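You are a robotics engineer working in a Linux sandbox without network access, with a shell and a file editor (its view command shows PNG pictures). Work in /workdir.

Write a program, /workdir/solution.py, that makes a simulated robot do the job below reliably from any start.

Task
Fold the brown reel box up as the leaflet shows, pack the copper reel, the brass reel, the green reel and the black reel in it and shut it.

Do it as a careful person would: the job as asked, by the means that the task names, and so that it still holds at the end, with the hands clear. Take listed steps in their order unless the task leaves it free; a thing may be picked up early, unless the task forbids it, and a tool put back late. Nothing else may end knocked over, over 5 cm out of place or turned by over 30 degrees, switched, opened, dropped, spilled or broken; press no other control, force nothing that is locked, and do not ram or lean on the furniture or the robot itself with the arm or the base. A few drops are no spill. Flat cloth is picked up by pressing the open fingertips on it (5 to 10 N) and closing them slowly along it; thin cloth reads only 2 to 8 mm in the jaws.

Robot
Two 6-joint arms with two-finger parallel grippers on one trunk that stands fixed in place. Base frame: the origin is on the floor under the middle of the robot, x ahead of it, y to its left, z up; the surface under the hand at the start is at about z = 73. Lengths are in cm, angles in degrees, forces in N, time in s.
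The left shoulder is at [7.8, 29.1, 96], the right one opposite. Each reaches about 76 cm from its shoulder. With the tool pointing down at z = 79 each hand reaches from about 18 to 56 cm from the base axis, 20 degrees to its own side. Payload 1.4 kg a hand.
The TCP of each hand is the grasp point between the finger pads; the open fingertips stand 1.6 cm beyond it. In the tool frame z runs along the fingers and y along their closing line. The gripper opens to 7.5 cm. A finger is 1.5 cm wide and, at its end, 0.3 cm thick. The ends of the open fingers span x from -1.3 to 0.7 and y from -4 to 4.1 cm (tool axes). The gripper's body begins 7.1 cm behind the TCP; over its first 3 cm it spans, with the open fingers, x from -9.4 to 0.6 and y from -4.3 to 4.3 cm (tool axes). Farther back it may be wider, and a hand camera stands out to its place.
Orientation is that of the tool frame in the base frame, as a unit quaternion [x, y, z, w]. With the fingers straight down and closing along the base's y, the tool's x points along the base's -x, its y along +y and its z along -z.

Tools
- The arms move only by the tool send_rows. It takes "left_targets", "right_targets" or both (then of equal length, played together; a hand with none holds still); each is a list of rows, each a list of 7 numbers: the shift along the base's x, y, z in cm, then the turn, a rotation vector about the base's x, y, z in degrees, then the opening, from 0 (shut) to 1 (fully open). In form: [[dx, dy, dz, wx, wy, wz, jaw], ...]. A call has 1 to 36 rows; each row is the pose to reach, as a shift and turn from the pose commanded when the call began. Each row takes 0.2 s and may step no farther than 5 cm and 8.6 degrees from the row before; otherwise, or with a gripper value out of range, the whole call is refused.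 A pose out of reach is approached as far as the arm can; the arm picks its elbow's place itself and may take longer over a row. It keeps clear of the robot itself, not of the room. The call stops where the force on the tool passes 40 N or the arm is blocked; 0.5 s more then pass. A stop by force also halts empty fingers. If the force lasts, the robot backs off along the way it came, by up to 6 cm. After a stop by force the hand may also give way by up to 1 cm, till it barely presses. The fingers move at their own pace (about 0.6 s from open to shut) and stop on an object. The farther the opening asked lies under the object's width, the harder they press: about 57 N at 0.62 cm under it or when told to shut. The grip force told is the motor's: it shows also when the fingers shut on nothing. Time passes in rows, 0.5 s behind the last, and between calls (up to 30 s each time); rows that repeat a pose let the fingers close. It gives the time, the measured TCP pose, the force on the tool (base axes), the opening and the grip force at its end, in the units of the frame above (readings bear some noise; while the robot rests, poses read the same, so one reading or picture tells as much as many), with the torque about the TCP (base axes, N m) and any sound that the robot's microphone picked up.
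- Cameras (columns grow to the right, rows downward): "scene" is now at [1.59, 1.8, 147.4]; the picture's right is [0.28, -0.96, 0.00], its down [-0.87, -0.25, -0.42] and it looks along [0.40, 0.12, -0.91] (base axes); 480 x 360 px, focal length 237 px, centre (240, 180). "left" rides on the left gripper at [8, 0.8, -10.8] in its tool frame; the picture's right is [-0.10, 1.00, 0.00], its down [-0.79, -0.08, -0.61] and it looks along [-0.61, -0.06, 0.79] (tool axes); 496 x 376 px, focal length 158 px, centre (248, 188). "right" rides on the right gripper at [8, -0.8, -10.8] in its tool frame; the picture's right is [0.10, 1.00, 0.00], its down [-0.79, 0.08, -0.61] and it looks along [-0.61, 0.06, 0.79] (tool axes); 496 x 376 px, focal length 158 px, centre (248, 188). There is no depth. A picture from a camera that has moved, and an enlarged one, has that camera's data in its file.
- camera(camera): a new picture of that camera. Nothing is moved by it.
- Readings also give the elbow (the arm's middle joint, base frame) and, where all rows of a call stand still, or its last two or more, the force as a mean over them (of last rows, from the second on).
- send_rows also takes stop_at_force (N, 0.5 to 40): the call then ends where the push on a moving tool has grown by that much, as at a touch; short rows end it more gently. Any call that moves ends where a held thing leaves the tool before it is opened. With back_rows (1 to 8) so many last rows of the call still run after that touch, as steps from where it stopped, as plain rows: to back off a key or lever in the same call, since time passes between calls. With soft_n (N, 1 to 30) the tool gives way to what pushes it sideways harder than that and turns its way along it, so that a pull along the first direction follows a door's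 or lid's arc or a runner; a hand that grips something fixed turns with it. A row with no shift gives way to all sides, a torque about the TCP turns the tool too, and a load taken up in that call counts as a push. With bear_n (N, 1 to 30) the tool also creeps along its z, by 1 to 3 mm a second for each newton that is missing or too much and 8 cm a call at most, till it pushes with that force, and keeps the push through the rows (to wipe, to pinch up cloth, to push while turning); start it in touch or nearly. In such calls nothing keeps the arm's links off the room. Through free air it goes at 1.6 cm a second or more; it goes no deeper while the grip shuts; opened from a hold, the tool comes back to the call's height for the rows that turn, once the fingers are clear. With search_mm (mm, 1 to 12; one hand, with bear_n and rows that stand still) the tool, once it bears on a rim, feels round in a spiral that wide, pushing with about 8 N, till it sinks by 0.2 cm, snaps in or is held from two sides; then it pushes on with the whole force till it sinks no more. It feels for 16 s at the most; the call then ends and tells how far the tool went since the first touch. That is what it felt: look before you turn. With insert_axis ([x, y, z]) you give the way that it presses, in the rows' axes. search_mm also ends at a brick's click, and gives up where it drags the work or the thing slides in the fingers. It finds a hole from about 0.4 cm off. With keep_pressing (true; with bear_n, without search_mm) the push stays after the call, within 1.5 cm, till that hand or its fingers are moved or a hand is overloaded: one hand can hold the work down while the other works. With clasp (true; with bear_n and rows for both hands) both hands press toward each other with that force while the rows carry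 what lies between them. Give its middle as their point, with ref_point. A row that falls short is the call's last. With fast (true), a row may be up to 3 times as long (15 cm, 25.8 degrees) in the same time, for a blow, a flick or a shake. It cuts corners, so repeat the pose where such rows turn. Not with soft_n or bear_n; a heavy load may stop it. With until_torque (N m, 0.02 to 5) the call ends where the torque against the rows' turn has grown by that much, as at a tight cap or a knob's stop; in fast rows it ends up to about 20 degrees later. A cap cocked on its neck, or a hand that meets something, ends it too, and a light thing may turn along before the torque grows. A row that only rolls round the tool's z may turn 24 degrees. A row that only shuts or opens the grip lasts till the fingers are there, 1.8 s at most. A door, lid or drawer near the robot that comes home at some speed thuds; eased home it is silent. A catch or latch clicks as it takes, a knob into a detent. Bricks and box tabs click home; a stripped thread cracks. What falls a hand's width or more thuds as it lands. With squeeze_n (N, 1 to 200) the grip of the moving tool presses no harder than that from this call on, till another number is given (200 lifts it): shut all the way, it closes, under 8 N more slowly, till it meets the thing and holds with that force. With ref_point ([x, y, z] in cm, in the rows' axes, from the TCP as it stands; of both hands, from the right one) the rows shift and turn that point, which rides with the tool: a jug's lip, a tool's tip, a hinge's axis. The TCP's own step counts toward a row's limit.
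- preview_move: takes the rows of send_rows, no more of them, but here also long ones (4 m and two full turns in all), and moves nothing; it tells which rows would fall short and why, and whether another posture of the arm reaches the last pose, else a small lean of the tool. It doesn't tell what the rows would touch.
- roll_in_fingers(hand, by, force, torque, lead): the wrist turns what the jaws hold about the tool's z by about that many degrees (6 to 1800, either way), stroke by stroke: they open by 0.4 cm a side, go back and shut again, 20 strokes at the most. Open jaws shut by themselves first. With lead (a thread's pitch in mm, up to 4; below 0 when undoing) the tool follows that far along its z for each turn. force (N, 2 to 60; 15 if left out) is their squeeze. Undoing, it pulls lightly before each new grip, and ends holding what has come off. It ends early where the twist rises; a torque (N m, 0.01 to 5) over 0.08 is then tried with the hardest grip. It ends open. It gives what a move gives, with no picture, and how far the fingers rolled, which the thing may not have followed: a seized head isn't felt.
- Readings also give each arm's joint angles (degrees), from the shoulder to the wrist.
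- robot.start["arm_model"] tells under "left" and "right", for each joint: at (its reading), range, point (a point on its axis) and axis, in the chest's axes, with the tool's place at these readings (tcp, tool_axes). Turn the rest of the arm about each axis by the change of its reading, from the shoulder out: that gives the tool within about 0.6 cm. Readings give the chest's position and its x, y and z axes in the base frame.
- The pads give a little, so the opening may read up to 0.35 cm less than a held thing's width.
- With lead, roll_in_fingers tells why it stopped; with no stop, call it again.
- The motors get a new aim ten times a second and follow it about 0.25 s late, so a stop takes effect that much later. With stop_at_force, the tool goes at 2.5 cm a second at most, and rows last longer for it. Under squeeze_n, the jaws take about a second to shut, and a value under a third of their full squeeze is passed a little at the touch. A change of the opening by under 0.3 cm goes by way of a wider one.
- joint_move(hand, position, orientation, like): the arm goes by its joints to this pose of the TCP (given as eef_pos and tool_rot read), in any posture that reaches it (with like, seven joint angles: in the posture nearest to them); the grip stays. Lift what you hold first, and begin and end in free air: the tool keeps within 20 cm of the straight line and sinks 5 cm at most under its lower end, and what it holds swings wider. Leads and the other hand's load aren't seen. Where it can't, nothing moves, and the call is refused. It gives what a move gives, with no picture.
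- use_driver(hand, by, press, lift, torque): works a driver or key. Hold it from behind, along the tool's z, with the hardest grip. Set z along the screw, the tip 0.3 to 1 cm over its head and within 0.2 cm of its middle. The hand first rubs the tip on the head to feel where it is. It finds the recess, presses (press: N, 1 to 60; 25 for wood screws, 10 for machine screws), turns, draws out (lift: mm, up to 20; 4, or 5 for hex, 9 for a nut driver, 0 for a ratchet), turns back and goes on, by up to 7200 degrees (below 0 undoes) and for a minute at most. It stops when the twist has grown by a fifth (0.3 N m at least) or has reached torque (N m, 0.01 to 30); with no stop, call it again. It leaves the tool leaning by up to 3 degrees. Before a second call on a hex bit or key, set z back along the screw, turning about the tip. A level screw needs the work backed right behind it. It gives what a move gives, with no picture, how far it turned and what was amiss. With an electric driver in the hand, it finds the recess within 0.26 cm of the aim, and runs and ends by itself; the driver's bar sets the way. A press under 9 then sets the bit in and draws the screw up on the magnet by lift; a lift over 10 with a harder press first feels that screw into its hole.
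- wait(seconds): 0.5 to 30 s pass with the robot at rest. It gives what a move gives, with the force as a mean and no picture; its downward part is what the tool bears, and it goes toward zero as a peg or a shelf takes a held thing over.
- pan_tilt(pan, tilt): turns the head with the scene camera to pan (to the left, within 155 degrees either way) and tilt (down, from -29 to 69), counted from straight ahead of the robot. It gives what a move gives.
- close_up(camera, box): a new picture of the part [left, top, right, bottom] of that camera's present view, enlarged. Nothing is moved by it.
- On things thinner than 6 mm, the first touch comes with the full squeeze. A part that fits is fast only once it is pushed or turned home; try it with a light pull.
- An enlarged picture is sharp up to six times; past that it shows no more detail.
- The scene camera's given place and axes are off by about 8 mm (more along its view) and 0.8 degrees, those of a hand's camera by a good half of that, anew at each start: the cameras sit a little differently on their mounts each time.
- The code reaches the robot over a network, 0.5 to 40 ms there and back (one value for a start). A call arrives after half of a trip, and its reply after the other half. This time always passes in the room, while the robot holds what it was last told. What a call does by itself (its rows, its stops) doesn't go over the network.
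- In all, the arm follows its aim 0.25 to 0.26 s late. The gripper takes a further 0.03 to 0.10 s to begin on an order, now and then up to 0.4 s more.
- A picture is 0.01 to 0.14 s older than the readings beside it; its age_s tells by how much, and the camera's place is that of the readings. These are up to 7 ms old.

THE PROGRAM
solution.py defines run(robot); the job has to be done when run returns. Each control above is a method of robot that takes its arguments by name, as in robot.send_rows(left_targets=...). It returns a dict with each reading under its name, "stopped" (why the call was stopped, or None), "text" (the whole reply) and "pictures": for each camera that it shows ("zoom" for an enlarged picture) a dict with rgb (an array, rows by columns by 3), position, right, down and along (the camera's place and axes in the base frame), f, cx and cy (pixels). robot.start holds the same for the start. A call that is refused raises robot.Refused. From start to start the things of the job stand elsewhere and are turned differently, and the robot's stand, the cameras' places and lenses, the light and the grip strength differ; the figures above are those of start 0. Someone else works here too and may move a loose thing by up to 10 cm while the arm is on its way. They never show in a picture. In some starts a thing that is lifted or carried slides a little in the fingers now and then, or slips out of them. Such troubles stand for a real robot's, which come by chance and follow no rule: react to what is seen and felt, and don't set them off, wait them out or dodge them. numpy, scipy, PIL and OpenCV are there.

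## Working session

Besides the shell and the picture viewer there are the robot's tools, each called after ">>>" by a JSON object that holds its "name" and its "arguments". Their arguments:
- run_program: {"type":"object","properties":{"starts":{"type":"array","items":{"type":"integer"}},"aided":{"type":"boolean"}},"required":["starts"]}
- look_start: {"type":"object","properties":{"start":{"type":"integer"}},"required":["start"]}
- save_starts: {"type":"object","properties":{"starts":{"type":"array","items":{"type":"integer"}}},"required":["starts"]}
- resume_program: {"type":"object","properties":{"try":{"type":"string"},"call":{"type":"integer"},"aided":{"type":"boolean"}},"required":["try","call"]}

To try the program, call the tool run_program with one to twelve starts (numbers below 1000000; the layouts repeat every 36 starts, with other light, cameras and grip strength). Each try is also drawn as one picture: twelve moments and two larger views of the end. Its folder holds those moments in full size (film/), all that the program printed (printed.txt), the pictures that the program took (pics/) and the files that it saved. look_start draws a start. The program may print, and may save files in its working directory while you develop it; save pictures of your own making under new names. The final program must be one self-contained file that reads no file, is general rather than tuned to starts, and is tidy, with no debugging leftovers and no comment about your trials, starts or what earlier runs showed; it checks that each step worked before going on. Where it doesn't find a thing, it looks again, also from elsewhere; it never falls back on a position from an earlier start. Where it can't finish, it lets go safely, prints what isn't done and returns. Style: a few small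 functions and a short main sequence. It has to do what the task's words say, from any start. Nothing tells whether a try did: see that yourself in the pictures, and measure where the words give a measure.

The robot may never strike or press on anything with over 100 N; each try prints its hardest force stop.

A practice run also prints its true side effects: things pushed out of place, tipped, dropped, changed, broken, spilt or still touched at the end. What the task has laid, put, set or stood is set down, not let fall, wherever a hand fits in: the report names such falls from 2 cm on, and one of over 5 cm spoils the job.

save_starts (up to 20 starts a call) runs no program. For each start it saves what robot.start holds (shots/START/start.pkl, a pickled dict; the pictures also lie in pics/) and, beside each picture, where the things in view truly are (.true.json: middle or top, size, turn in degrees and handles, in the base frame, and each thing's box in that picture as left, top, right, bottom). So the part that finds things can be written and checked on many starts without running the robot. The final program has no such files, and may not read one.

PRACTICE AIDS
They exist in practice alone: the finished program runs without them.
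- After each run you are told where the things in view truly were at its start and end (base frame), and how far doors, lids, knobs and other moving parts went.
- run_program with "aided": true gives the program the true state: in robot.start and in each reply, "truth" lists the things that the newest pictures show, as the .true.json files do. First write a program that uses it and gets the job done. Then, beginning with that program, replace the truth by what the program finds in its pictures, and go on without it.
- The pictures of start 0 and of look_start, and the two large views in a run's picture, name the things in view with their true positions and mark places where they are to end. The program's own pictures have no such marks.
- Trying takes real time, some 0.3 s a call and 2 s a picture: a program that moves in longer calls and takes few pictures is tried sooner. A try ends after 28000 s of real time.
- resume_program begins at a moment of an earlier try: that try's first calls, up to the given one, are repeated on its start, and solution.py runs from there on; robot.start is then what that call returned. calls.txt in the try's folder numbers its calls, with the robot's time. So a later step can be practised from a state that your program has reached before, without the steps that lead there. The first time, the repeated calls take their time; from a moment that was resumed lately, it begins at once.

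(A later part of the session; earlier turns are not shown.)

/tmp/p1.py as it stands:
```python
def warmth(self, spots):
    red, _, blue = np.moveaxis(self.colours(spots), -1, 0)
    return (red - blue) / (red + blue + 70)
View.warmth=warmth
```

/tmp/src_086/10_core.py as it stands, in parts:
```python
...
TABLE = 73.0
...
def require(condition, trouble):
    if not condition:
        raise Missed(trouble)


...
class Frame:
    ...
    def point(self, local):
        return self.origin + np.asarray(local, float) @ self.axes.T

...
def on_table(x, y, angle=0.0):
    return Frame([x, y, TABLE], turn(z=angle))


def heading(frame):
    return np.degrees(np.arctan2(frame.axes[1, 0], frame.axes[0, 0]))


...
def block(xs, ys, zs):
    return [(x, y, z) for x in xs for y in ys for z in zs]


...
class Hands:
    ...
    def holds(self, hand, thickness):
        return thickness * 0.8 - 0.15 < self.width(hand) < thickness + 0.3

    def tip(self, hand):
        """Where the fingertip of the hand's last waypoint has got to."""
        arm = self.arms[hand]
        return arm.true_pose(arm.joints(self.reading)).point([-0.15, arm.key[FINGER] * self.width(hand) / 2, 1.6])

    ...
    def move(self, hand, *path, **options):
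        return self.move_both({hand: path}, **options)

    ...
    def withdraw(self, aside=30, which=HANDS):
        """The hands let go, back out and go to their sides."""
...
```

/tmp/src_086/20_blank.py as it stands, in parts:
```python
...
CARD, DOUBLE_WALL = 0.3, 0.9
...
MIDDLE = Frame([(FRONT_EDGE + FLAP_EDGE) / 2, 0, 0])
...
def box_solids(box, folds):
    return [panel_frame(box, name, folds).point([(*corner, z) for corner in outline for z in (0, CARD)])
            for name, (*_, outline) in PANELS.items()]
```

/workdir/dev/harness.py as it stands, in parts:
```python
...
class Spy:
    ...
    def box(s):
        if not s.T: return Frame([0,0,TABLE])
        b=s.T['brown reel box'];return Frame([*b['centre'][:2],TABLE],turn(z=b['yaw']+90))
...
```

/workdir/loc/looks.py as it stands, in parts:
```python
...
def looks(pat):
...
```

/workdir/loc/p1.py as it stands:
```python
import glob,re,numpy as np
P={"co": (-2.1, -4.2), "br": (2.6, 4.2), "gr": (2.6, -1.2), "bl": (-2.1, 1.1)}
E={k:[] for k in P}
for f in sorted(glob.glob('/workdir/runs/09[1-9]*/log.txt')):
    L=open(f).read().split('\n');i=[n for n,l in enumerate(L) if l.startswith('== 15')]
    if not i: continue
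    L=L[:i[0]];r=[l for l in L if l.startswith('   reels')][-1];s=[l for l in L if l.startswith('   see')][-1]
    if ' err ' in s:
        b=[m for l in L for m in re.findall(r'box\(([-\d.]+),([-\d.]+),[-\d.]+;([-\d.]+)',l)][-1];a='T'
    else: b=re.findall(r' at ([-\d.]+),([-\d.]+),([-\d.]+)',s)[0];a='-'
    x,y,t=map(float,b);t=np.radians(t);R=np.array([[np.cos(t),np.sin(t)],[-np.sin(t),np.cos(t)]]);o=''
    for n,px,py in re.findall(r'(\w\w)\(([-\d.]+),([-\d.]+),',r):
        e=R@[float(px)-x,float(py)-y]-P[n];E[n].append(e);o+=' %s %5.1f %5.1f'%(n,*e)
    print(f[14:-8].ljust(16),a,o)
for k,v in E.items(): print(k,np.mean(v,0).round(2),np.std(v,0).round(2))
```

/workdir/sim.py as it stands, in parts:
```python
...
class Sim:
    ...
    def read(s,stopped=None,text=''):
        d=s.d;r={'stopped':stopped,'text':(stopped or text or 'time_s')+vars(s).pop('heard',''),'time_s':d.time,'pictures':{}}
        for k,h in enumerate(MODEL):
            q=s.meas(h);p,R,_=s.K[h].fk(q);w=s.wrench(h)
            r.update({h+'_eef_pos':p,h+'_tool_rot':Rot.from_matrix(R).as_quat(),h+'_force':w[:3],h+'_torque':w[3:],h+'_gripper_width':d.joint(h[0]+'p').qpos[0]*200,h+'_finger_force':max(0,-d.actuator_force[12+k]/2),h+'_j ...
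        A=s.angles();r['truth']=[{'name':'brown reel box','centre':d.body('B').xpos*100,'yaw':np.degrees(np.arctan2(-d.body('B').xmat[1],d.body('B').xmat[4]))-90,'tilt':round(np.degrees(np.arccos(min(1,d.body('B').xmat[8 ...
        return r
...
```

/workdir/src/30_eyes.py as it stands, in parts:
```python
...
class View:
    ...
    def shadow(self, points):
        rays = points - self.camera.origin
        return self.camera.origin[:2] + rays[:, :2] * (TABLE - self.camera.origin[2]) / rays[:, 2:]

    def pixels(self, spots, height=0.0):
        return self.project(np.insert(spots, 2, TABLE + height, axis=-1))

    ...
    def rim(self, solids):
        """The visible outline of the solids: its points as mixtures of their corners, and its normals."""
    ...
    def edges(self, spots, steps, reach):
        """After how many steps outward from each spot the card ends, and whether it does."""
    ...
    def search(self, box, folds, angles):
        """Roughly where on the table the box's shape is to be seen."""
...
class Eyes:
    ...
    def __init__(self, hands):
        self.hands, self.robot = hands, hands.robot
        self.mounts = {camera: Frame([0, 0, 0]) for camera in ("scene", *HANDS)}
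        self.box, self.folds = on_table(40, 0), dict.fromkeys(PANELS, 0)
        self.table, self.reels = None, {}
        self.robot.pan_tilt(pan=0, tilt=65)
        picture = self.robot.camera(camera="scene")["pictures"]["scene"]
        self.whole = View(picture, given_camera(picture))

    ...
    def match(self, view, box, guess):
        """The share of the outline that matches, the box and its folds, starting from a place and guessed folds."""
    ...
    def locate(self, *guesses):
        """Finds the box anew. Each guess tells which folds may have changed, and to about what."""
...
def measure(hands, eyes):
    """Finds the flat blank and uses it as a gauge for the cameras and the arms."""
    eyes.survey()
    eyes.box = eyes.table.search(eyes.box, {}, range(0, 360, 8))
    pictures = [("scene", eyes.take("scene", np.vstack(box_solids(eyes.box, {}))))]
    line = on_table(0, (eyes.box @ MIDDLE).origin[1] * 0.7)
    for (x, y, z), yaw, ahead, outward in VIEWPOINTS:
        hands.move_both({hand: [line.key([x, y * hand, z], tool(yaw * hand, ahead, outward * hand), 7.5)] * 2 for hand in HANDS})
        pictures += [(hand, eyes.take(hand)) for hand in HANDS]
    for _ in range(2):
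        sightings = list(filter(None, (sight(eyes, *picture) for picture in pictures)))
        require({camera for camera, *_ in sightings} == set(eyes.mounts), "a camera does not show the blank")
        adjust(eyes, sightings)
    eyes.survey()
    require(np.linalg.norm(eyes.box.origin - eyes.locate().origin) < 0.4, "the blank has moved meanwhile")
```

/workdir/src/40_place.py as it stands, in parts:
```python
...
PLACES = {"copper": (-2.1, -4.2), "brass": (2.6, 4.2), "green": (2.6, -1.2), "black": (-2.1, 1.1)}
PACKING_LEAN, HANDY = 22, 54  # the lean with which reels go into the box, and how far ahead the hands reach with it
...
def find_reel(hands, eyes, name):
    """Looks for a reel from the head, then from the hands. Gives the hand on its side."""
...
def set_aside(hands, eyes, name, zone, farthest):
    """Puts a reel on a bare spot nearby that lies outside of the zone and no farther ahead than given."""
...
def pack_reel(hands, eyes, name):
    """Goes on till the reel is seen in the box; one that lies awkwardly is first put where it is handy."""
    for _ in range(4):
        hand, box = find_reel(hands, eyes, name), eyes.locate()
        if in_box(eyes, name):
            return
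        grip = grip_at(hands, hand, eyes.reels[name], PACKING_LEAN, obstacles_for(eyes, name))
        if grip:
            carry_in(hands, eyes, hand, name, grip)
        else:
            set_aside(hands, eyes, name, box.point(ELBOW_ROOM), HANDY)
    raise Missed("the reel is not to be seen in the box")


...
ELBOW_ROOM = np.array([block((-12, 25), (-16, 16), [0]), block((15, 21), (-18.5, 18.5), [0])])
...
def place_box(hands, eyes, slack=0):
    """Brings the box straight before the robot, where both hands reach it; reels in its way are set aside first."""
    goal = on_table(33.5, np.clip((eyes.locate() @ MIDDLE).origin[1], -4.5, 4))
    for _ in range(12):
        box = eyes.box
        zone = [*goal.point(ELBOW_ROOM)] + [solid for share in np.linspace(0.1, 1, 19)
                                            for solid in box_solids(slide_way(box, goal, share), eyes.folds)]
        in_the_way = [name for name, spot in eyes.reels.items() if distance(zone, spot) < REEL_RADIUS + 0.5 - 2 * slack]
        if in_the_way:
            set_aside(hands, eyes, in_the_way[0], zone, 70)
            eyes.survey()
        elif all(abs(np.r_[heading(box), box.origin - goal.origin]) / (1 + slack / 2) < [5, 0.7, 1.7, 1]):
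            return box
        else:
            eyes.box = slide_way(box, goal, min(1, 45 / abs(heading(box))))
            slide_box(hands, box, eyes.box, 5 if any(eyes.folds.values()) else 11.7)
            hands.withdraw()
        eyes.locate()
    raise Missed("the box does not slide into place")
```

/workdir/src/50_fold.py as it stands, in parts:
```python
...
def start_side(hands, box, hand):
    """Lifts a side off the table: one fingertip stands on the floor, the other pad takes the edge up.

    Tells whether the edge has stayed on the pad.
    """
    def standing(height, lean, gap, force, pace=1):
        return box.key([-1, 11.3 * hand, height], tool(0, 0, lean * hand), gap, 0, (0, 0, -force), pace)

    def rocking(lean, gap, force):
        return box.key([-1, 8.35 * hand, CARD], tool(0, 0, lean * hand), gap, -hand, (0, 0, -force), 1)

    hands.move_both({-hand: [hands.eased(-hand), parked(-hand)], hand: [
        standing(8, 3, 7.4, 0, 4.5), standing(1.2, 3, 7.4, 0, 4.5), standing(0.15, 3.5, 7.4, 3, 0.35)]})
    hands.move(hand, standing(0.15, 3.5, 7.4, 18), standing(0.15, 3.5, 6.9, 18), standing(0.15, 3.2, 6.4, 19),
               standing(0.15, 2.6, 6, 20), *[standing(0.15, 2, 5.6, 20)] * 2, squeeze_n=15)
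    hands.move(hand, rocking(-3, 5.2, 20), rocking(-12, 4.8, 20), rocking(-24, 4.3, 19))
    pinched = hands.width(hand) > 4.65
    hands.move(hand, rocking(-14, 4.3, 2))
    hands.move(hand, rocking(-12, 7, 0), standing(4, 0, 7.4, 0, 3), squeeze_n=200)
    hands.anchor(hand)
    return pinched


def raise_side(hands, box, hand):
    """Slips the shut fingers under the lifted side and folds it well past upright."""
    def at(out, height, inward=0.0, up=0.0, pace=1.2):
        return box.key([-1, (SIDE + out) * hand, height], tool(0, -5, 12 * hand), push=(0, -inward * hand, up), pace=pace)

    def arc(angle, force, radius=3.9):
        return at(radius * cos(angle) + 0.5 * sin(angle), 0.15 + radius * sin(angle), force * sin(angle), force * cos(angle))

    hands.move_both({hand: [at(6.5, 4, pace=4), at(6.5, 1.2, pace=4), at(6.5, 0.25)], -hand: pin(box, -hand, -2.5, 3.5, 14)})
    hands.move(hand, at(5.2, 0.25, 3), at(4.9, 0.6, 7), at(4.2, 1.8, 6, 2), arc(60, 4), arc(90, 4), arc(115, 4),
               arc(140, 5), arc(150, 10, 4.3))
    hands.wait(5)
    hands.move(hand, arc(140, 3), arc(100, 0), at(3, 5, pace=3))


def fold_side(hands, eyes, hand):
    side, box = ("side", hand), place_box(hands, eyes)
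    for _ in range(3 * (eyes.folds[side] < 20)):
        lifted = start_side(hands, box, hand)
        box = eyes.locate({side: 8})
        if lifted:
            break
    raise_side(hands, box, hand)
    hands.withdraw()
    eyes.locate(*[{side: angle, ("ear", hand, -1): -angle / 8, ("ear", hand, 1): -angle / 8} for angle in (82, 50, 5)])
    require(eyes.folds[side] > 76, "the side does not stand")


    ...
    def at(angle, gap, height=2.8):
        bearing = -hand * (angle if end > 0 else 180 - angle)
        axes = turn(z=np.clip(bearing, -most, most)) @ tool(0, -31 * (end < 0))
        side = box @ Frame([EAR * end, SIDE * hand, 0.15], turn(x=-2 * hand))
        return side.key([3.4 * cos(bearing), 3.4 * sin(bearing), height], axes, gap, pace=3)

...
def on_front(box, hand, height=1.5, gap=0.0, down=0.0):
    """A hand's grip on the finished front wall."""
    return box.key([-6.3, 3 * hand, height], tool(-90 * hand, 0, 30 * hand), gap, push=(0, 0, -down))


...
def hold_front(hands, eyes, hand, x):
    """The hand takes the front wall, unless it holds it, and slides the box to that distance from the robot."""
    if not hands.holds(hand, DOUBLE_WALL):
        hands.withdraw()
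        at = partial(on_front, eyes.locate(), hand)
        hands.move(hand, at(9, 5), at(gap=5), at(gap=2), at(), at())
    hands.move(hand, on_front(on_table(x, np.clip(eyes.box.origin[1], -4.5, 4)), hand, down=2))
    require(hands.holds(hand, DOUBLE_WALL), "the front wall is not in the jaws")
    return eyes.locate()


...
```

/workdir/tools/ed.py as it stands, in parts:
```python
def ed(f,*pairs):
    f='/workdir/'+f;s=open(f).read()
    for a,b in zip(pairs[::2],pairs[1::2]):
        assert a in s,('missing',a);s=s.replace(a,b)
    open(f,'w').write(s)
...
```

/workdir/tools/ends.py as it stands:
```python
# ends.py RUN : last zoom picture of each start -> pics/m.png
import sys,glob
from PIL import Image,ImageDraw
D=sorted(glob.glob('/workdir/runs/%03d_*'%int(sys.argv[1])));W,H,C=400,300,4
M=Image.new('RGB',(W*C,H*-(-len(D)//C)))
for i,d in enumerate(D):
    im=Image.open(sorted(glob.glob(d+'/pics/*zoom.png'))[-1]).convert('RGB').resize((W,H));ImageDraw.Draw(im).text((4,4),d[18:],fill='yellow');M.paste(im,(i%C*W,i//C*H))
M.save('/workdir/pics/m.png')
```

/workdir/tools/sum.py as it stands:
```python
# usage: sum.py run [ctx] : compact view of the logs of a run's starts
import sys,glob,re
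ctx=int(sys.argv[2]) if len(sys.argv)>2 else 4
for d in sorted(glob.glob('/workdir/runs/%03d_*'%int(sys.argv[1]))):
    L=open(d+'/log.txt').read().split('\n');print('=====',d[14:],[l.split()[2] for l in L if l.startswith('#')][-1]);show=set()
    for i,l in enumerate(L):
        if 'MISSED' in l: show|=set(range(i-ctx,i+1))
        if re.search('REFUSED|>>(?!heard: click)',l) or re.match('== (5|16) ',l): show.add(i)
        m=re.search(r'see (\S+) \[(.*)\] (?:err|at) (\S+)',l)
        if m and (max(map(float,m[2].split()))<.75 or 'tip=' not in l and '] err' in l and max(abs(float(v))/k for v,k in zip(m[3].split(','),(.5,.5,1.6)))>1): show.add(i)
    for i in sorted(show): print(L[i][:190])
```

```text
truly, parts that move: brown reel box right side turns from 90 (shut) to 0 (open) degrees: 0 at the start, 0 to 145.3 on the way, 89 at the end; brown reel box right front ear turns from 90 (shut) to 0 (open) degrees: -0 at the start, -24.9 to 143 on the way, 89.6 at the end; brown reel box right back ear turns from 90 (shut) to 0 (open) degrees: 0 at the start, -24.9 to 151.2 on the way, 89.5 at the end; brown reel box front wall turns from 90 (shut) to 0 (open) degrees: -0 at the start, -0 to 90.3 on the way, 89.5 at the end; brown reel box wall top turns from 90 (shut) to 0 (open) degrees: -0 at the start, -0 to 91.7 on the way, 86.1 at the end; brown reel box back wall turns from 90 (shut) to 0 (open) degrees: -0 at the start, -3.1 to 90.5 on the way, 89 at the end; brown reel box inner wall turns from 90 (shut) to 0 (open) degrees: -0 at the start, -0 to 110.2 on the way, 93.2 at the end; brown reel box right lid wing turns from 90 (shut) to 0 (open) degrees: 0 at the start, 0 to 165.4 on the way, 93.9 at the end
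True []

start 389: the program ran to its end; ended at 539 s after 288 calls; force stops 0; side effects: none; picture: runs/091_start389/film.png
truly, at the start (base frame, cm): brown reel box middle [30.9, -12.8, 73.1], turned -82.0 degrees; copper reel middle [21.6, -33.0, 74.0], turned -81.0 degrees; brown reel box inside top [31.1, -12.7, 73.3], turned -82.0 degrees; brass reel middle [51.9, 12.5, 74.0], turned 102.0 degrees; green reel middle [42.2, -32.8, 74.0], turned 31.0 degrees; black reel middle [43.2, 13.9, 74.0], turned -96.0 degrees; brown reel box right side middle [32.5, -24.4, 73.1], turned to 0.0 degrees (shut 90.0, open 0.0); brown reel box right front ear middle [23.3, -25.6, 73.1], turned to -0.0 degrees (shut 90.0, open 0.0); brown reel box right back ear middle [41.6, -23.1, 73.1], turned to 0.0 degrees (shut 90.0, open 0.0); brown reel box front wall middle [21.8, -14.0, 73.1], turned to -0.0 degrees (shut 90.0, open 0.0); brown reel box back wall middle [40.1, -11.5, 73.1], turned to -0.0 degrees (shut 90.0, open 0.0); brown reel box wall top middle [18.9, -14.4, 73.1], turned to -0.0 degrees (shut 90.0, open 0.0); brown reel box inner wall middle [16.1, -14.8, 73.1], turned to -0.0 degrees (shut 90.0, open 0.0); brown reel box right lid wing middle [50.4, -20.8, 73.1], turned to 0.0 degrees (shut 90.0, open 0.0); slide block middle [43.0, -43.5, 73.8], turned 0.0 degrees; brown reel box lid middle [48.7, -10.3, 73.1], turned to -0.0 degrees (shut 90.0, open 0.0)
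truly, at the end (base frame, cm): brown reel box middle [36.0, -2.6, 73.1], turned 8.0 degrees; copper reel middle [40.9, -4.1, 74.3], turned -43.0 degrees; brown reel box inside top [36.0, -2.4, 73.3], turned 8.0 degrees; brass reel middle [31.0, -0.4, 74.3], turned -162.0 degrees; green reel middle [36.9, 0.6, 74.3], turned 128.0 degrees; black reel middle [34.6, -4.7, 74.3], turned 0.0 degrees; slide block middle [43.0, -43.5, 73.8], turned 0.0 degrees; wire guide middle [28.5, -67.5, 74.8], turned -90.0 degrees; wire guide middle [28.5, -73.0, 74.8], turned -90.0 degrees; clamp bar middle [21.5, -72.0, 73.6], turned 0.0 degrees; axle pin middle [29.4, -79.5, 76.3], turned -90.0 degrees; axle pin middle [33.2, -79.5, 76.3], turned -90.0 degrees; axle pin middle [37.0, -79.5, 76.3], turned -90.0 degrees; pin rack middle [37.0, -79.5, 74.3], turned -90.0 degrees; axle pin middle [40.8, -79.5, 76.3], turned -90.0 degrees; steel thumb nut middle [21.5, -80.5, 73.7], turned -90.0 degrees
truly, parts that move: brown reel box right side turns from 90 (shut) to 0 (open) degrees: 0 at the start, 0 to 142.9 on the way, 89 at the end; brown reel box right front ear turns from 90 (shut) to 0 (open) degrees: -0 at the start, -18.4 to 136.5 on the way, 89.6 at the end; brown reel box right back ear turns from 90 (shut) to 0 (open) degrees: 0 at the start, -18.4 to 152.8 on the way, 89.4 at the end; brown reel box front wall turns from 90 (shut) to 0 (open) degrees: -0 at the start, -0 to 90.3 on the way, 89.4 at the end; brown reel box back wall turns from 90 (shut) to 0 (open) degrees: -0 at the start, -5.9 to 90.5 on the way, 87.4 at the end; brown reel box wall top turns from 90 (shut) to 0 (open) degrees: -0 at the start, -0.1 to 90.6 on the way, 85.5 at the end; brown reel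 box inner wall turns from 90 (shut) to 0 (open) degrees: -0 at the start, -0 to 109.6 on the way, 93.7 at the end; brown reel box right lid wing turns from 90 (shut) to 0 (open) degrees: 0 at the start, 0 to 169.3 on the way, 95.9 at the end
True ['1:stopped in row 3 (left hand)']

start 394: the program ran to its end; ended at 492 s after 257 calls; force stops 0; side effects: none; picture: runs/091_start394/film.png
truly, at the start (base frame, cm): brown reel box middle [37.2, -2.7, 73.1], turned -63.0 degrees; copper reel middle [40.7, -28.9, 74.0], turned 32.0 degrees; brown reel box inside top [37.4, -2.6, 73.3], turned -63.0 degrees; brass reel middle [64.2, 22.7, 74.0], turned -10.0 degrees; green reel middle [50.9, -22.4, 74.0], turned -146.0 degrees; black reel middle [32.7, 19.8, 74.0], turned 28.0 degrees; brown reel box left side middle [31.8, 7.8, 73.1], turned to 0.0 degrees (shut 90.0, open 0.0); brown reel box left back ear middle [40.0, 12.0, 73.1], turned to 0.0 degrees (shut 90.0, open 0.0); brown reel box left front ear middle [23.6, 3.5, 73.1], turned to -0.0 degrees (shut 90.0, open 0.0); brown reel box left lid wing middle [48.5, 15.1, 73.1], turned to 0.0 degrees (shut 90.0, open 0.0); brown reel box back wall middle [45.4, 1.6, 73.1], turned to -0.0 degrees (shut 90.0, open 0.0); brown reel box front wall middle [29.0, -6.9, 73.1], turned to -0.0 degrees (shut 90.0, open 0.0); brown reel box wall top middle [26.4, -8.2, 73.1], turned to -0.0 degrees (shut 90.0, open 0.0); wire guide middle [38.5, -62.5, 74.8], turned -90.0 degrees; brown reel box lid middle [53.1, 5.6, 73.1], turned to -0.0 degrees (shut 90.0, open 0.0); brown reel box inner wall middle [23.9, -9.5, 73.1], turned to -0.0 degrees (shut 90.0, open 0.0)
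truly, at the end (base frame, cm): brown reel box middle [35.6, -1.4, 73.1], turned 8.0 degrees; copper reel middle [40.3, -2.3, 74.3], turned 128.0 degrees; brown reel box inside top [35.6, -1.2, 73.3], turned 8.0 degrees; brass reel middle [30.5, 0.8, 74.3], turned 88.0 degrees; green reel middle [36.5, 1.3, 74.3], turned -48.0 degrees; black reel middle [34.4, -3.9, 74.3], turned 125.0 degrees; wire guide middle [38.5, -62.5, 74.8], turned -90.0 degrees; clamp bar middle [31.5, -67.0, 73.6], turned 0.0 degrees; wire guide middle [38.5, -68.0, 74.8], turned -90.0 degrees; axle pin middle [39.4, -74.5, 76.3], turned -90.0 degrees; steel thumb nut middle [31.5, -75.5, 73.7], turned -90.0 degrees; slide block middle [53.0, -38.5, 73.8], turned 0.0 degrees; axle pin middle [43.2, -74.5, 76.3], turned -90.0 degrees; axle pin middle [47.0, -74.5, 76.3], turned -90.0 degrees; pin rack middle [47.0, -74.5, 74.3], turned -90.0 degrees; axle pin middle [50.8, -74.5, 76.3], turned -90.0 degrees
truly, parts that move: brown reel box left side turns from 90 (shut) to 0 (open) degrees: 0 at the start, -0.1 to 144.9 on the way, 89.9 at the end; brown reel box left back ear turns from 90 (shut) to 0 (open) degrees: 0 at the start, -23.8 to 152.6 on the way, 89.5 at the end; brown reel box left front ear turns from 90 (shut) to 0 (open) degrees: -0 at the start, -23.8 to 140 on the way, 89.6 at the end; brown reel box left lid wing turns from 90 (shut) to 0 (open) degrees: 0 at the start, 0 to 161.8 on the way, 91.7 at the end; brown reel box back wall turns from 90 (shut) to 0 (open) degrees: -0 at the start, -6.3 to 90.5 on the way, 88.2 at the end; brown reel box front wall turns from 90 (shut) to 0 (open) degrees: -0 at the start, -0 to 90.4 on the way, 89.5 at the end; brown reel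 box wall top turns from 90 (shut) to 0 (open) degrees: -0 at the start, -0.1 to 90.7 on the way, 85.1 at the end; brown reel box lid turns from 90 (shut) to 0 (open) degrees: -0 at the start, -9.4 to 94.9 on the way, 94.9 at the end
True []
```

```bash
cd /workdir; python3 tools/sum.py 91 | cut -c1-220; python3 tools/ends.py 91; sed -i 's/0\[5-8\]\*/09[1-9]*/; s/P={.*/P={"co": (-2.1, -4.2), "br": (2.6, 4.2), "gr": (2.6, -1.2), "bl": (-2.1, 1.1)}/' loc/p1.py; python3 loc/p1.py
```

```text
===== 091_start361 t=482
#35 start_side t=51 |l F3 w7.18 
   see fold_side [1.] at 33.7,-4.6,-0.7 LS=8/nan
#38 raise_side t=55 |l F3 w0.00 |r e-0.7,-0.2,0.1 F19 w0.00 
#39 raise_side t=59 |l e0.1,9.1,-2.0 F1 w0.00 >>stopped in row 15 (left hand): the force on the tool passed its limit at 40 N  
!!! MISSED fold the left side up stopped in row 15 (left hand): the force on the tool passed its limit at 40 N (the readings are from after the stop); the commanded pose is now the measured 
== 5 (call 106) 
== 16 (call 247) 
===== 091_start365 t=443
== 5 (call 109) 
   reels co(33.8,-7.2,) br(38.6,2.2,) gr(38.2,-4.0,) bl(65.2,13.4,)
   see pack_reel [0.99] at 35.7,-2.4,-0.1 BW=42/nan FL=58/nan
#220 withdraw t=413 |l F2 w7.46 |r e-0.3,-0.6,-0.3 F3 w7.46 
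   reels co(33.8,-7.2,) br(38.6,2.2,) gr(38.2,-4.0,) bl(65.2,13.4,)
!!! MISSED pack the black reel the black reel is out of reach, or there is no room for it
   reels co(33.8,-7.2,) br(38.6,2.2,) gr(38.2,-4.0,) bl(65.0,13.4,)
   see pack_reel [0.99] at 35.7,-2.4,-0.1 BW=42/nan FL=59/nan
#229 withdraw t=424 |l e-0.5,0.3,-0.2 F2 w7.46 |r F2 w7.46 
   reels co(33.8,-7.2,) br(38.6,2.2,) gr(38.2,-4.0,) bl(65.0,13.4,)
!!! MISSED pack the black reel the black reel is out of reach, or there is no room for it
   reels co(33.8,-7.2,) br(38.6,2.2,) gr(38.2,-4.0,) bl(65.0,13.4,)
   see pack_reel [0.99] at 35.7,-2.4,-0.1 BW=42/nan FL=58/nan
#238 withdraw t=436 |l e-0.5,0.0,-0.0 F3 w7.46 |r e-0.5,-0.5,-0.0 F2 w7.46 
   reels co(33.8,-7.2,) br(38.6,2.2,) gr(38.2,-4.0,) bl(65.2,13.4,)
!!! MISSED pack the black reel the black reel is out of reach, or there is no room for it
===== 091_start371 t=470
#60 raise_side(w) t=102 
#61 raise_side t=104 |r e-0.5,-0.2,0.1 F3 w0.00 
#62 withdraw t=108 |l F2 w7.49 |r F2 w7.47 
   see fold_side [1. 1. 1.] at 33.5,-0.5,-1.4 LS=80/nan RS=25/nan
!!! MISSED fold the right side up the side does not stand
== 5 (call 100) 
== 16 (call 241) 
===== 091_start374 t=490
== 5 (call 110) 
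== 16 (call 251) 
===== 091_start375 t=506
== 5 (call 123) 
   see hold_front [0.58 0.65] at 36.1,4.2,-0.3 BW=39/nan FL=49/nan
== 16 (call 265) 
===== 091_start376 t=502
== 5 (call 122) 
== 16 (call 263) 
===== 091_start377 t=475
== 5 (call 103) 
== 16 (call 244) 
===== 091_start378 t=539
#71 start_side t=115 |l F1 w7.47 |r F8 w7.40 
#72 start_side t=117 |r F18 w5.88/11 
#73 start_side t=120 |r e-0.2,-0.4,-0.2 F19 w4.70/13 
#74 start_side t=122 |r e-0.4,-0.9,0.4 F1 w4.31/2 >>stopped in row 3 (right hand): the held thing left the tool; the commanded pose is now the measured one 
!!! MISSED fold the right side up stopped in row 3 (right hand): the held thing left the tool; the commanded pose is now the measured one
== 5 (call 127) 
== 16 (call 281) 
===== 091_start379 t=496
== 5 (call 109) 
== 16 (call 263) 
===== 091_start381 t=508
== 5 (call 122) 
== 16 (call 263) 
===== 091_start389 t=539
#64 start_side t=92 |l F8 w7.37 |r e-0.4,-0.1,0.1 F1 w7.50 
#65 start_side t=94 |l e-0.4,0.2,-0.1 F19 w5.81/7 
#66 start_side t=97 |l e-0.2,0.6,-0.1 F19 w4.72/16 
#67 start_side t=99 |l e-0.4,1.1,0.3 F1 w4.25 >>stopped in row 3 (left hand): the held thing left the tool; the commanded pose is now the measured one 
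!!! MISSED fold the left side up stopped in row 3 (left hand): the held thing left the tool; the commanded pose is now the measured one
== 5 (call 134) 
== 16 (call 288) 
===== 091_start394 t=492
== 5 (call 103) 
== 16 (call 257) 
091_start361     -  co  -0.3  -0.1 br   0.4   0.3 gr   0.2  -0.5 bl  -0.1   0.8
091_start371     -  co  -0.4  -0.4 br   0.5   0.4 gr   0.3  -0.2 bl  -0.0   0.5
091_start374     -  co  -0.1  -0.4 br   0.2   0.2 gr   0.1  -0.4 bl   0.2   0.5
091_start375     -  co   0.9  -0.5 br   0.4   0.5 gr   0.2  -0.5 bl  -0.1   0.4
091_start376     -  co   0.3  -0.5 br   0.2   0.3 gr  -0.0  -0.1 bl   0.3   0.4
091_start377     -  co  -0.1  -0.4 br  -0.0   0.6 gr   0.5  -0.2 bl  -0.2   0.7
091_start378     -  co   0.4  -0.7 br   0.1   0.3 gr   0.1  -0.3 bl  -0.2   0.2
091_start379     -  co   0.4  -0.6 br   0.1   0.2 gr   0.1  -0.6 bl   0.4   0.5
091_start381     -  co   0.3  -0.7 br   0.2   0.3 gr   0.4  -0.5 bl   0.3   0.2
091_start389     -  co  -0.2  -0.5 br   0.1   0.5 gr   0.3  -0.1 bl   0.2   0.6
091_start394     -  co   0.7  -0.3 br   0.2   0.7 gr  -0.2  -0.1 bl  -0.3   0.4
co [ 0.18 -0.47] [0.4  0.16]
br [0.22 0.39] [0.15 0.15]
gr [ 0.18 -0.32] [0.18 0.18]
bl [0.04 0.47] [0.23 0.18]
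```

View /workdir/pics/m.png

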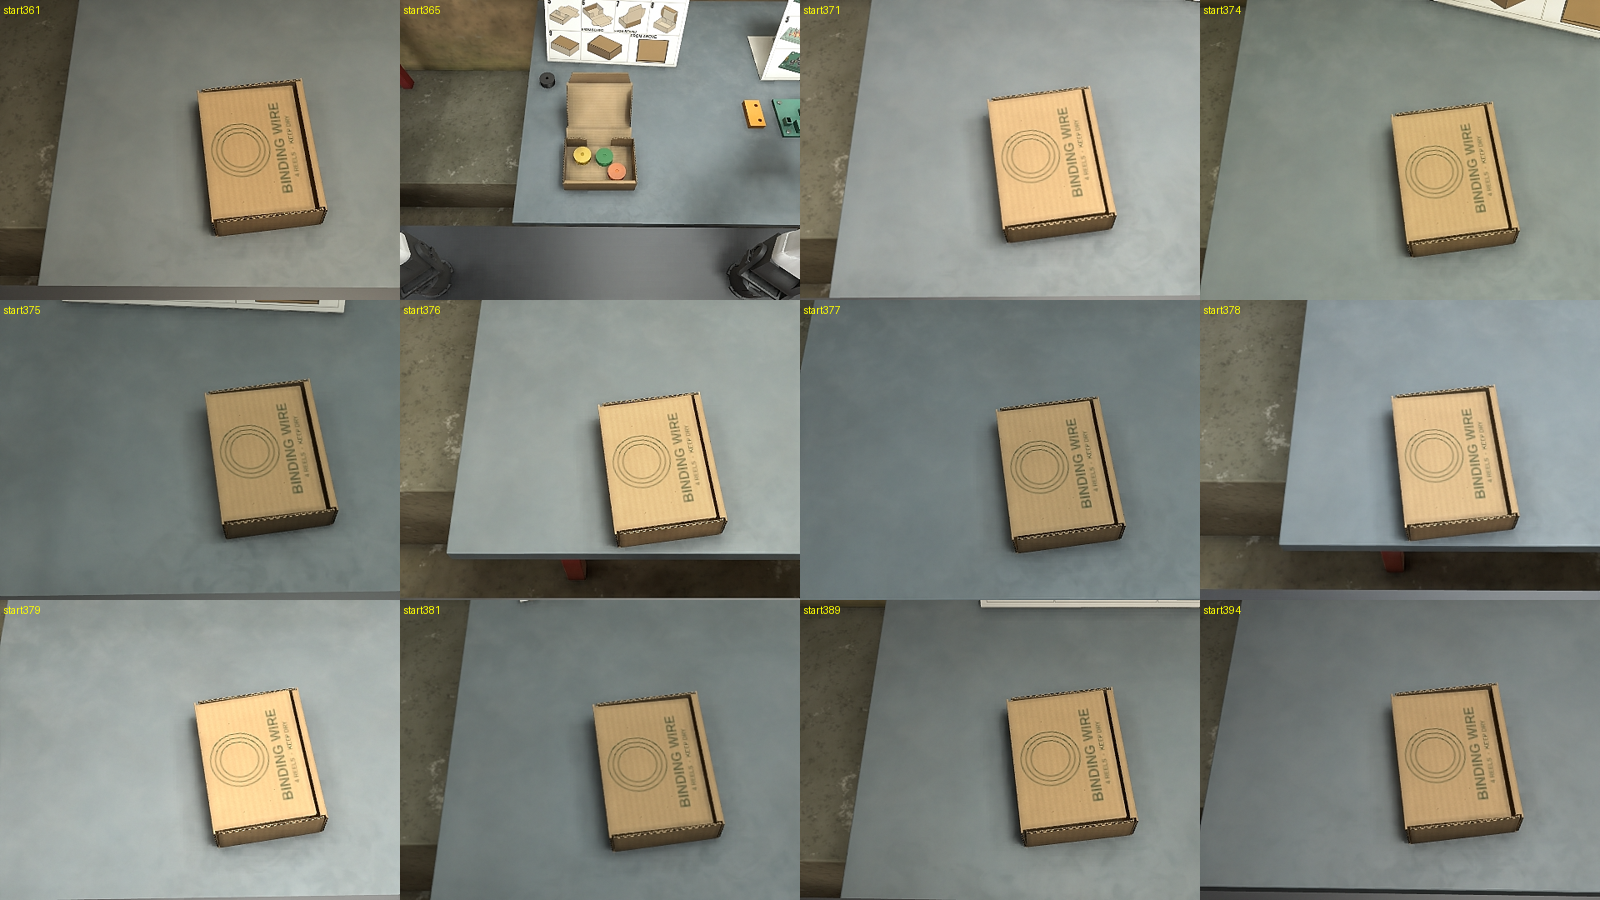

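```bash
cd /workdir
for d in runs/091*; do echo $d $(grep "see place_box\|see hold_front" $d/log.txt | sed 's/.*see \(.\).* at [0-9.]*,\([-0-9.]*\),.*/\1\2/'); done; grep -B4 -A3 "0.58 0.65" runs/091_start375/log.txt | cut -c1-150; cat loc/k3.py | head -30
```

```text
runs/091_start361 p-6.4 p-4.7 p-4.6 p-4.9 p-4.7 p-4.0 p-4.5 h-4.4 h-3.8 h-3.6 h-3.8 h-3.5 h-3.3 h-3.5
runs/091_start365 p-16.9 p-16.9 p-6.0 p-4.7 p-5.8 p-5.1 p-4.3 p-5.1 h-4.2 h-3.9 h-3.6 h-3.6 h-3.3 h-2.8 h-2.4
runs/091_start371 p-0.5 p-0.6 p-0.8 p-0.8 p-0.4 p-0.4 p0.2 p-0.8 h-0.3 h0.2 h0.5 h0.4 h0.7 h1.0 h0.9
runs/091_start374 p-2.8 p-2.8 p-2.8 p-3.0 p-2.8 p-2.2 p-2.2 p-2.8 h-2.4 h-2.0 h-1.6 h-1.6 h-1.4 h-1.0 h-1.0
runs/091_start375 p7.5 p7.5 p7.5 p4.4 p4.3 p4.5 p5.3 p4.8 h4.7 h4.8 h4.7 h4.6 h4.2 h4.5 h4.2
runs/091_start376 p-4.3 p-4.3 p-4.3 p-4.3 p-4.4 p-5.4 p-5.4 p-4.7 p-5.4 h-4.2 h-4.0 h-4.0 h-4.2 h-4.1 h-3.9 h-3.9
runs/091_start377 p1.1 p2.3 p2.6 p2.3 p2.7 p3.4 p3.3 p2.6 h2.7 h3.5 h3.7 h3.7 h3.8 h4.3 h4.5
runs/091_start378 p-13.2 p-13.2 p-5.8 p-4.7 p-5.3 p-4.9 p-4.6 p-4.0 p-4.0 p-4.9 h-4.5 h-4.5 h-4.5 h-4.7 h-4.3 h-3.9 h-3.8
runs/091_start379 p-0.5 p-0.5 p0.7 p0.7 p0.4 p0.7 p1.1 p0.3 h0.2 h0.5 h0.5 h0.3 h0.3 h0.9 h0.9
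runs/091_start381 p-12.5 p-12.5 p-12.5 p-5.5 p-6.2 p-4.8 p-4.9 p-4.6 p-4.6 p-5.5 h-4.4 h-4.6 h-4.5 h-5.0 h-4.6 h-4.0 h-3.8
runs/091_start389 p-12.6 p-12.6 p-12.6 p-5.7 p-5.5 p-5.7 p-5.2 p-4.3 p-4.9 h-4.3 h-3.5 h-3.3 h-3.5 h-3.5 h-3.0 h-3.0
runs/091_start394 p-2.7 p-0.9 p-0.4 p-0.8 p-0.6 p-0.3 p-0.3 p-0.8 h-0.7 h-0.7 h-0.7 h-1.0 h-0.8 h-0.5 h-0.8
#181 raise_back t=360 |r F2 w0.03 
   see raise_back [0.95 0.95] at 31.2,4.3,0.4 BW=40/nan FL=56/nan
#183 stand_lid t=362 |r F2 w7.51 
#184 hold_front t=363 |l e-0.4,0.4,-0.4 F3 w0.85/57 
   see hold_front [0.58 0.65] at 36.1,4.2,-0.3 BW=39/nan FL=49/nan
#187 withdraw t=365 |l F3 w2.84 
#189 withdraw t=370 |l F2 w7.51 |r e-0.4,-0.2,-0.2 F1 w7.51 
== 11 (call 189) 
# replays all stored looks with the current sources; saves results
exec(open('/workdir/loc/looks.py').read())
import os
if os.environ.get('OLD'): exec(''.join(open(f).read() for f in sorted(glob.glob(os.environ['OLD']+'/*.py'))))
if os.environ.get('PATCH'): exec(open(os.environ['PATCH']).read())
R={}
for d in looks(sys.argv[1]):
    if len(sys.argv)>3 and d['tag'] not in sys.argv[3:]: continue
    E=d['E'];v=d['view'];G=d['G'] or [{}]
    M=[E.match(v,E.box if v.focal>380 else v.search(E.box,{**E.folds,**g},range(-48,49,8)),g) for g in G]
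    s,b,f=max(M,key=lambda m:m[0])
    R[d['run'],d['n']]=dict(tag=d['tag'],S=np.array([m[0] for m in M]),b=np.r_[b.origin[:2],heading(b)],f=f,t=d['true'] and np.r_[d['true'].origin[:2],heading(d['true'])],T=d['T'],focal=v.focal)
pickle.dump(R,open(sys.argv[2],'wb'));print(len(R))
```

```bash
cd /workdir && cat loc/looks.py | tail -25; cat > loc/p5.py <<'E'
exec(open('/workdir/loc/looks.py').read())
d=[d for d in looks('091_start375') if d['tag']=='hold_front'][-1]
E=d['E'];v=d['view'];print(E.box.origin,heading(E.box),E.folds)
s,b,f=E.match(v,v.search(E.box,E.folds,range(-48,49,8)),{});print(s,b.origin)
sol=box_solids(b,f);mix,n=v.rim(sol);spots=mix@v.shadow(np.vstack(sol));sc=np.linalg.norm(v.pixels(spots+.1*n)-v.pixels(spots),axis=1)[:,None]*10
e,fo=v.edges(spots,n/sc,3);K=5;im=cv2.resize(v.rgb[...,::-1].astype('u1'),None,fx=K,fy=K,interpolation=cv2.INTER_CUBIC)
for p,k in zip(v.pixels(spots),fo&(abs(e)<1.5)): cv2.circle(im,tuple((p*K).astype(int).tolist()),2,(0,255,0) if k else (0,0,255),-1)
cv2.imwrite('/workdir/pics/m.png',im[350:1250,650:1400])
E
python3 loc/p5.py
```

```text
# library for replaying saved locate views: looks(run_glob) -> list ; redo(d) -> (E, shares) ; draw ; sheet
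import sys,glob,pickle;sys.path.insert(0,'/workdir/tools');import mk2
exec(mk2.source());np.set_printoptions(precision=2,suppress=True,linewidth=200)
def looks(pat):
    for r in sorted(glob.glob('/workdir/runs/'+pat+'/looks.pkl')):
        f=open(r,'rb')
        while True:
            try: d=pickle.load(f)
            except EOFError: break
            v=object.__new__(View);vars(v).update(d['view']);v.rgb=v.rgb.astype('f4');v.camera=Frame(*v.camera);d['view']=v;d['run']=r.split('/')[-2]
            E=object.__new__(Eyes);E.box=Frame(*d['box']);E.folds=dict(d['folds']);E.look=lambda *a,v=v:v;d['E']=E
            b=d['T'].get('brown reel box');d['true']=b and on_table(*b['centre'][:2],b['yaw']+90);yield d
def draw(v,solids,k=2,crop=True):
    im=cv2.resize(v.rgb.clip(0,255).astype('u1'),None,fx=k,fy=k);mix,n=v.rim(solids);sp=mix@v.shadow(np.vstack(solids))
    sc=np.linalg.norm(v.pixels(sp+.1*n)-v.pixels(sp),axis=1)[:,None]*10;e,f=v.edges(sp,n/sc,3)
    for p,a,b in zip(v.pixels(sp),e,f): cv2.circle(im,tuple((p*k).astype(int).tolist()),2,(0,255,0) if b and abs(a)<1.5 else (255,255,0) if b else (255,0,0),-1)
    return im
def sheet(ims,cols,w,L=()):
    ims=[cv2.resize(i,(w,w*3//4),interpolation=cv2.INTER_AREA) for i in ims]
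    for i,l in zip(ims,L): cv2.putText(i,l,(4,14),0,.45,(255,255,0),1)
    ims+=[ims[0]*0]*(-len(ims)%cols);cv2.imwrite('/workdir/pics/m.png',np.vstack([np.hstack(ims[i:i+cols]) for i in range(0,len(ims),cols)])[...,::-1])
[31.22  4.31 73.  ] 0.4429995282727108 {'floor': 0, 'front': 90, 'top': 90, 'inner': 90, 'back': 41, 'lid': 0, 'flap': np.float64(56.43114647754109), ('side', 1): 90, ('wing', 1): np.float64(96.25379799504302), ('ear', 1, -1): 90, ('ear', 1, 1): 90, ('side', -1): 90, ('wing', -1): np.float64(93.08932199984366), ('ear', -1, -1): 90, ('ear', -1, 1): 90}
0.6540880503144654 [36.14  4.19 73.  ]
```

View /workdir/pics/m.png

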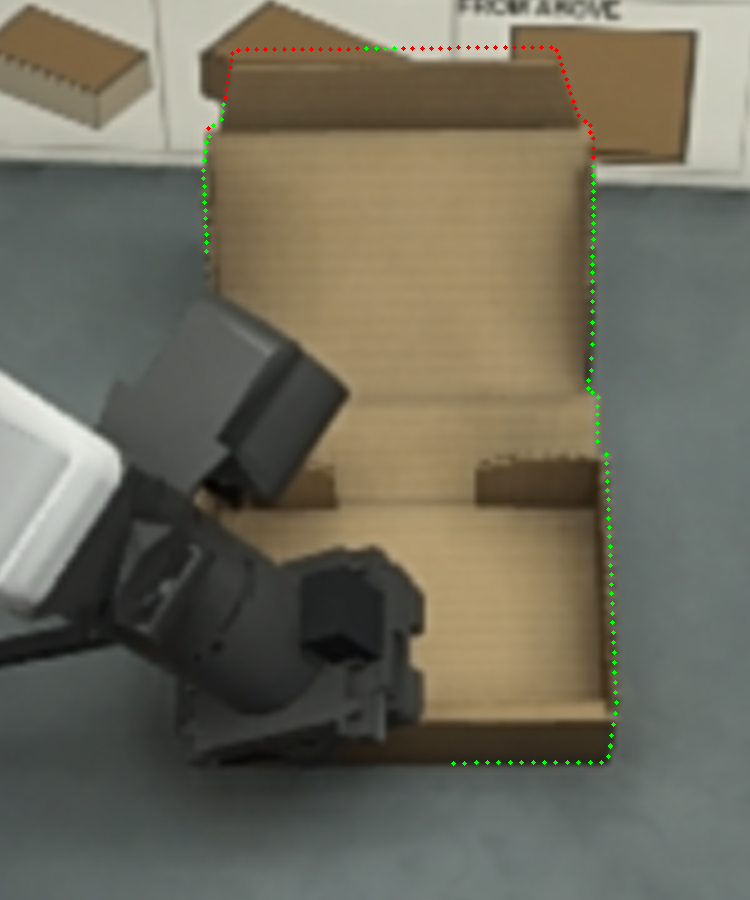

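```bash
cd /workdir && PYTHONPATH=tools python3 - <<'E'
from ed import *
ed('src/30_eyes.py','''        self.table, self.reels = None, {}
''','''        self.table, self.reels, self.lane = None, {}, 0.0  # lane: how far to the left the box is worked on
''','''"the blank has moved meanwhile")
''','''"the blank has moved meanwhile")
    eyes.lane = np.clip((eyes.box @ MIDDLE).origin[1], -4.5, 4)
''')
ed('src/40_place.py','''    goal = on_table(33.5, np.clip((eyes.locate() @ MIDDLE).origin[1], -4.5, 4))
    for _ in range(12):
        box = eyes.box
''','''    goal = on_table(33.5, eyes.lane)
    for _ in range(12):
        box = eyes.locate()
''','''            hands.withdraw()
        eyes.locate()
''','''            hands.withdraw()
''','''        hand, box = find_reel(hands, eyes, name), eyes.locate()
''','''        hand = find_reel(hands, eyes, name)
        eyes.locate()
''','''set_aside(hands, eyes, name, box.point(ELBOW_ROOM), HANDY)''','''set_aside(hands, eyes, name, [eyes.box.point(block((-12, 25), (-12.5, 12.5), [0]))], HANDY)''')
ed('src/50_fold.py','''    hands.move(hand, on_front(on_table(x, np.clip(eyes.box.origin[1], -4.5, 4)), hand, down=2))
    require(hands.holds(hand, DOUBLE_WALL), "the front wall is not in the jaws")
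''','''    hands.move(hand, on_front(on_table(x, eyes.lane), hand, down=2))
    require(hands.holds(hand, DOUBLE_WALL), "the front wall is not in the jaws")
    eyes.box = on_table(x, eyes.lane)
''','''    hands.move(hand, rocking(-14, 4.3, 2))
''','''    with suppress(Missed):  # the edge may come off the pad as the load goes, which stops the move
        hands.move(hand, rocking(-14, 4.3, 2))
''','''at(4.2, 1.8, 6, 2), arc(60, 4), arc(90, 4), arc(115, 4),
               arc(140, 5), arc(150, 10, 4.3))
''','''at(4.2, 1.8, 6, 2), arc(60, 4))
    require(hands.tip(hand)[2] > TABLE + 1.2, "the fingers have not got under the side")
    hands.move(hand, arc(90, 4), arc(115, 4), arc(140, 5), arc(150, 10, 4.3))
''')
E
sed -n '/#27 /,/== 2/p' runs/091_start361/log.txt | cut -c1-140; sed -n '/#47 /,/== 3/p' runs/091_start371/log.txt | cut -c1-140 | grep -v withdraw; grep -n "set_aside" -l loc/*.py
```

```text
#27 slide_box t=35 |l e-1.3,0.7,-0.0 F11 w0.00 |r e-1.1,0.2,0.0 F10 w0.01 
#28 slide_box t=37 |l F2 w0.00 |r F1 w0.01 
#29 withdraw t=40 |l F2 w7.46 |r F2 w7.46 
   see place_box [1.] at 33.7,-4.7,-0.4
#31 start_side t=43 |l e-0.4,0.0,0.1 F9 w7.46 |r F1 w7.46 
#32 start_side t=45 |l e-0.5,-0.1,-0.1 F19 w6.08/14 
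#33 start_side t=48 |l e-0.4,-0.4,-0.1 F20 w4.70 
#34 start_side t=50 |l F3 w4.30 
#35 start_side t=51 |l F3 w7.18 
   see fold_side [1.] at 33.7,-4.6,-0.7 LS=8/nan
#38 raise_side t=55 |l F3 w0.00 |r e-0.7,-0.2,0.1 F19 w0.00 
#39 raise_side t=59 |l e0.1,9.1,-2.0 F1 w0.00 >>stopped in row 15 (left hand): the force on the tool passed its limit at 40 N  
!!! MISSED fold the left side up stopped in row 15 (left hand): the force on the tool passed its limit at 40 N (the readings are from after 
#42 withdraw t=63 |l e0.2,0.0,0.4 F2 w7.50 
#43 withdraw t=66 |r F1 w7.48 
#44 withdraw t=67 |l e0.2,0.0,0.4 F2 w7.50 
#45 withdraw t=68 |r F2 w7.48 
   see place_box [1.] at 33.7,-4.6,-0.5 LS=12/nan
#47 start_side t=71 |l e-0.5,0.0,0.1 F8 w7.49 |r e0.0,-0.3,0.4 F0 w7.48 
#48 start_side t=74 |l e-0.6,-0.1,-0.2 F20 w6.05/11 
#49 start_side t=77 |l e-0.4,0.1,-0.1 F21 w5.07/3 
#50 start_side t=78 |l e-0.3,0.9,0.4 F4 w4.32/6 
#51 start_side t=79 |l F3 w7.42 
   see fold_side [1.] at 33.8,-4.9,-0.5 LS=15/nan
#54 raise_side t=83 |l F3 w0.01 |r e-0.5,-0.1,0.1 F18 w0.00 
#55 raise_side t=87 |l e0.0,0.6,0.3 F15 w0.01 
#56 raise_side(w) t=92 
#57 raise_side t=94 |l F3 w0.01 
#58 withdraw t=98 |l F2 w7.50 |r F1 w7.50 
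   see fold_side [1.   1.   0.73] at 33.8,-4.9,-0.4 LS=84/nan
== 2 (call 59) 
#47 raise_side t=74 |l F2 w0.00 
   see fold_side [1.   1.   0.74] at 33.7,-0.8,-0.3 LS=81/nan
== 2 (call 49) 
   see place_box [1.] at 33.7,-0.8,-0.3 LS=81/nan
#51 start_side t=80 |l F2 w7.48 |r F6 w7.50 
#52 start_side t=83 |r F21 w5.99/14 
#53 start_side t=86 |r F20 w4.77 
#54 start_side t=87 |r F3 w4.25 
#55 start_side t=89 |r F3 w7.14 
   see fold_side [1.] at 33.7,-0.8,-0.4 LS=81/nan RS=9/nan
#58 raise_side t=93 |l e-0.5,0.3,0.0 F19 w0.00 |r F2 w0.00 
#59 raise_side t=97 |r e-0.6,-7.7,-2.0 F20 w0.00 
#60 raise_side(w) t=102 
#61 raise_side t=104 |r e-0.5,-0.2,0.1 F3 w0.00 
   see fold_side [1. 1. 1.] at 33.5,-0.5,-1.4 LS=80/nan RS=25/nan
!!! MISSED fold the right side up the side does not stand
   see place_box [1.] at 33.5,-0.4,-1.5 LS=80/nan RS=23/nan
#69 raise_side t=117 |l e-0.6,0.2,0.0 F18 w0.01 |r F3 w0.01 
#70 raise_side t=121 |r e-0.0,-0.6,0.3 F14 w0.01 
#71 raise_side(w) t=126 
#72 raise_side t=128 |r F2 w0.01 
   see fold_side [1.   1.   0.73] at 33.5,-0.4,-1.5 LS=81/nan RS=85/nan
== 3 (call 74) 
```

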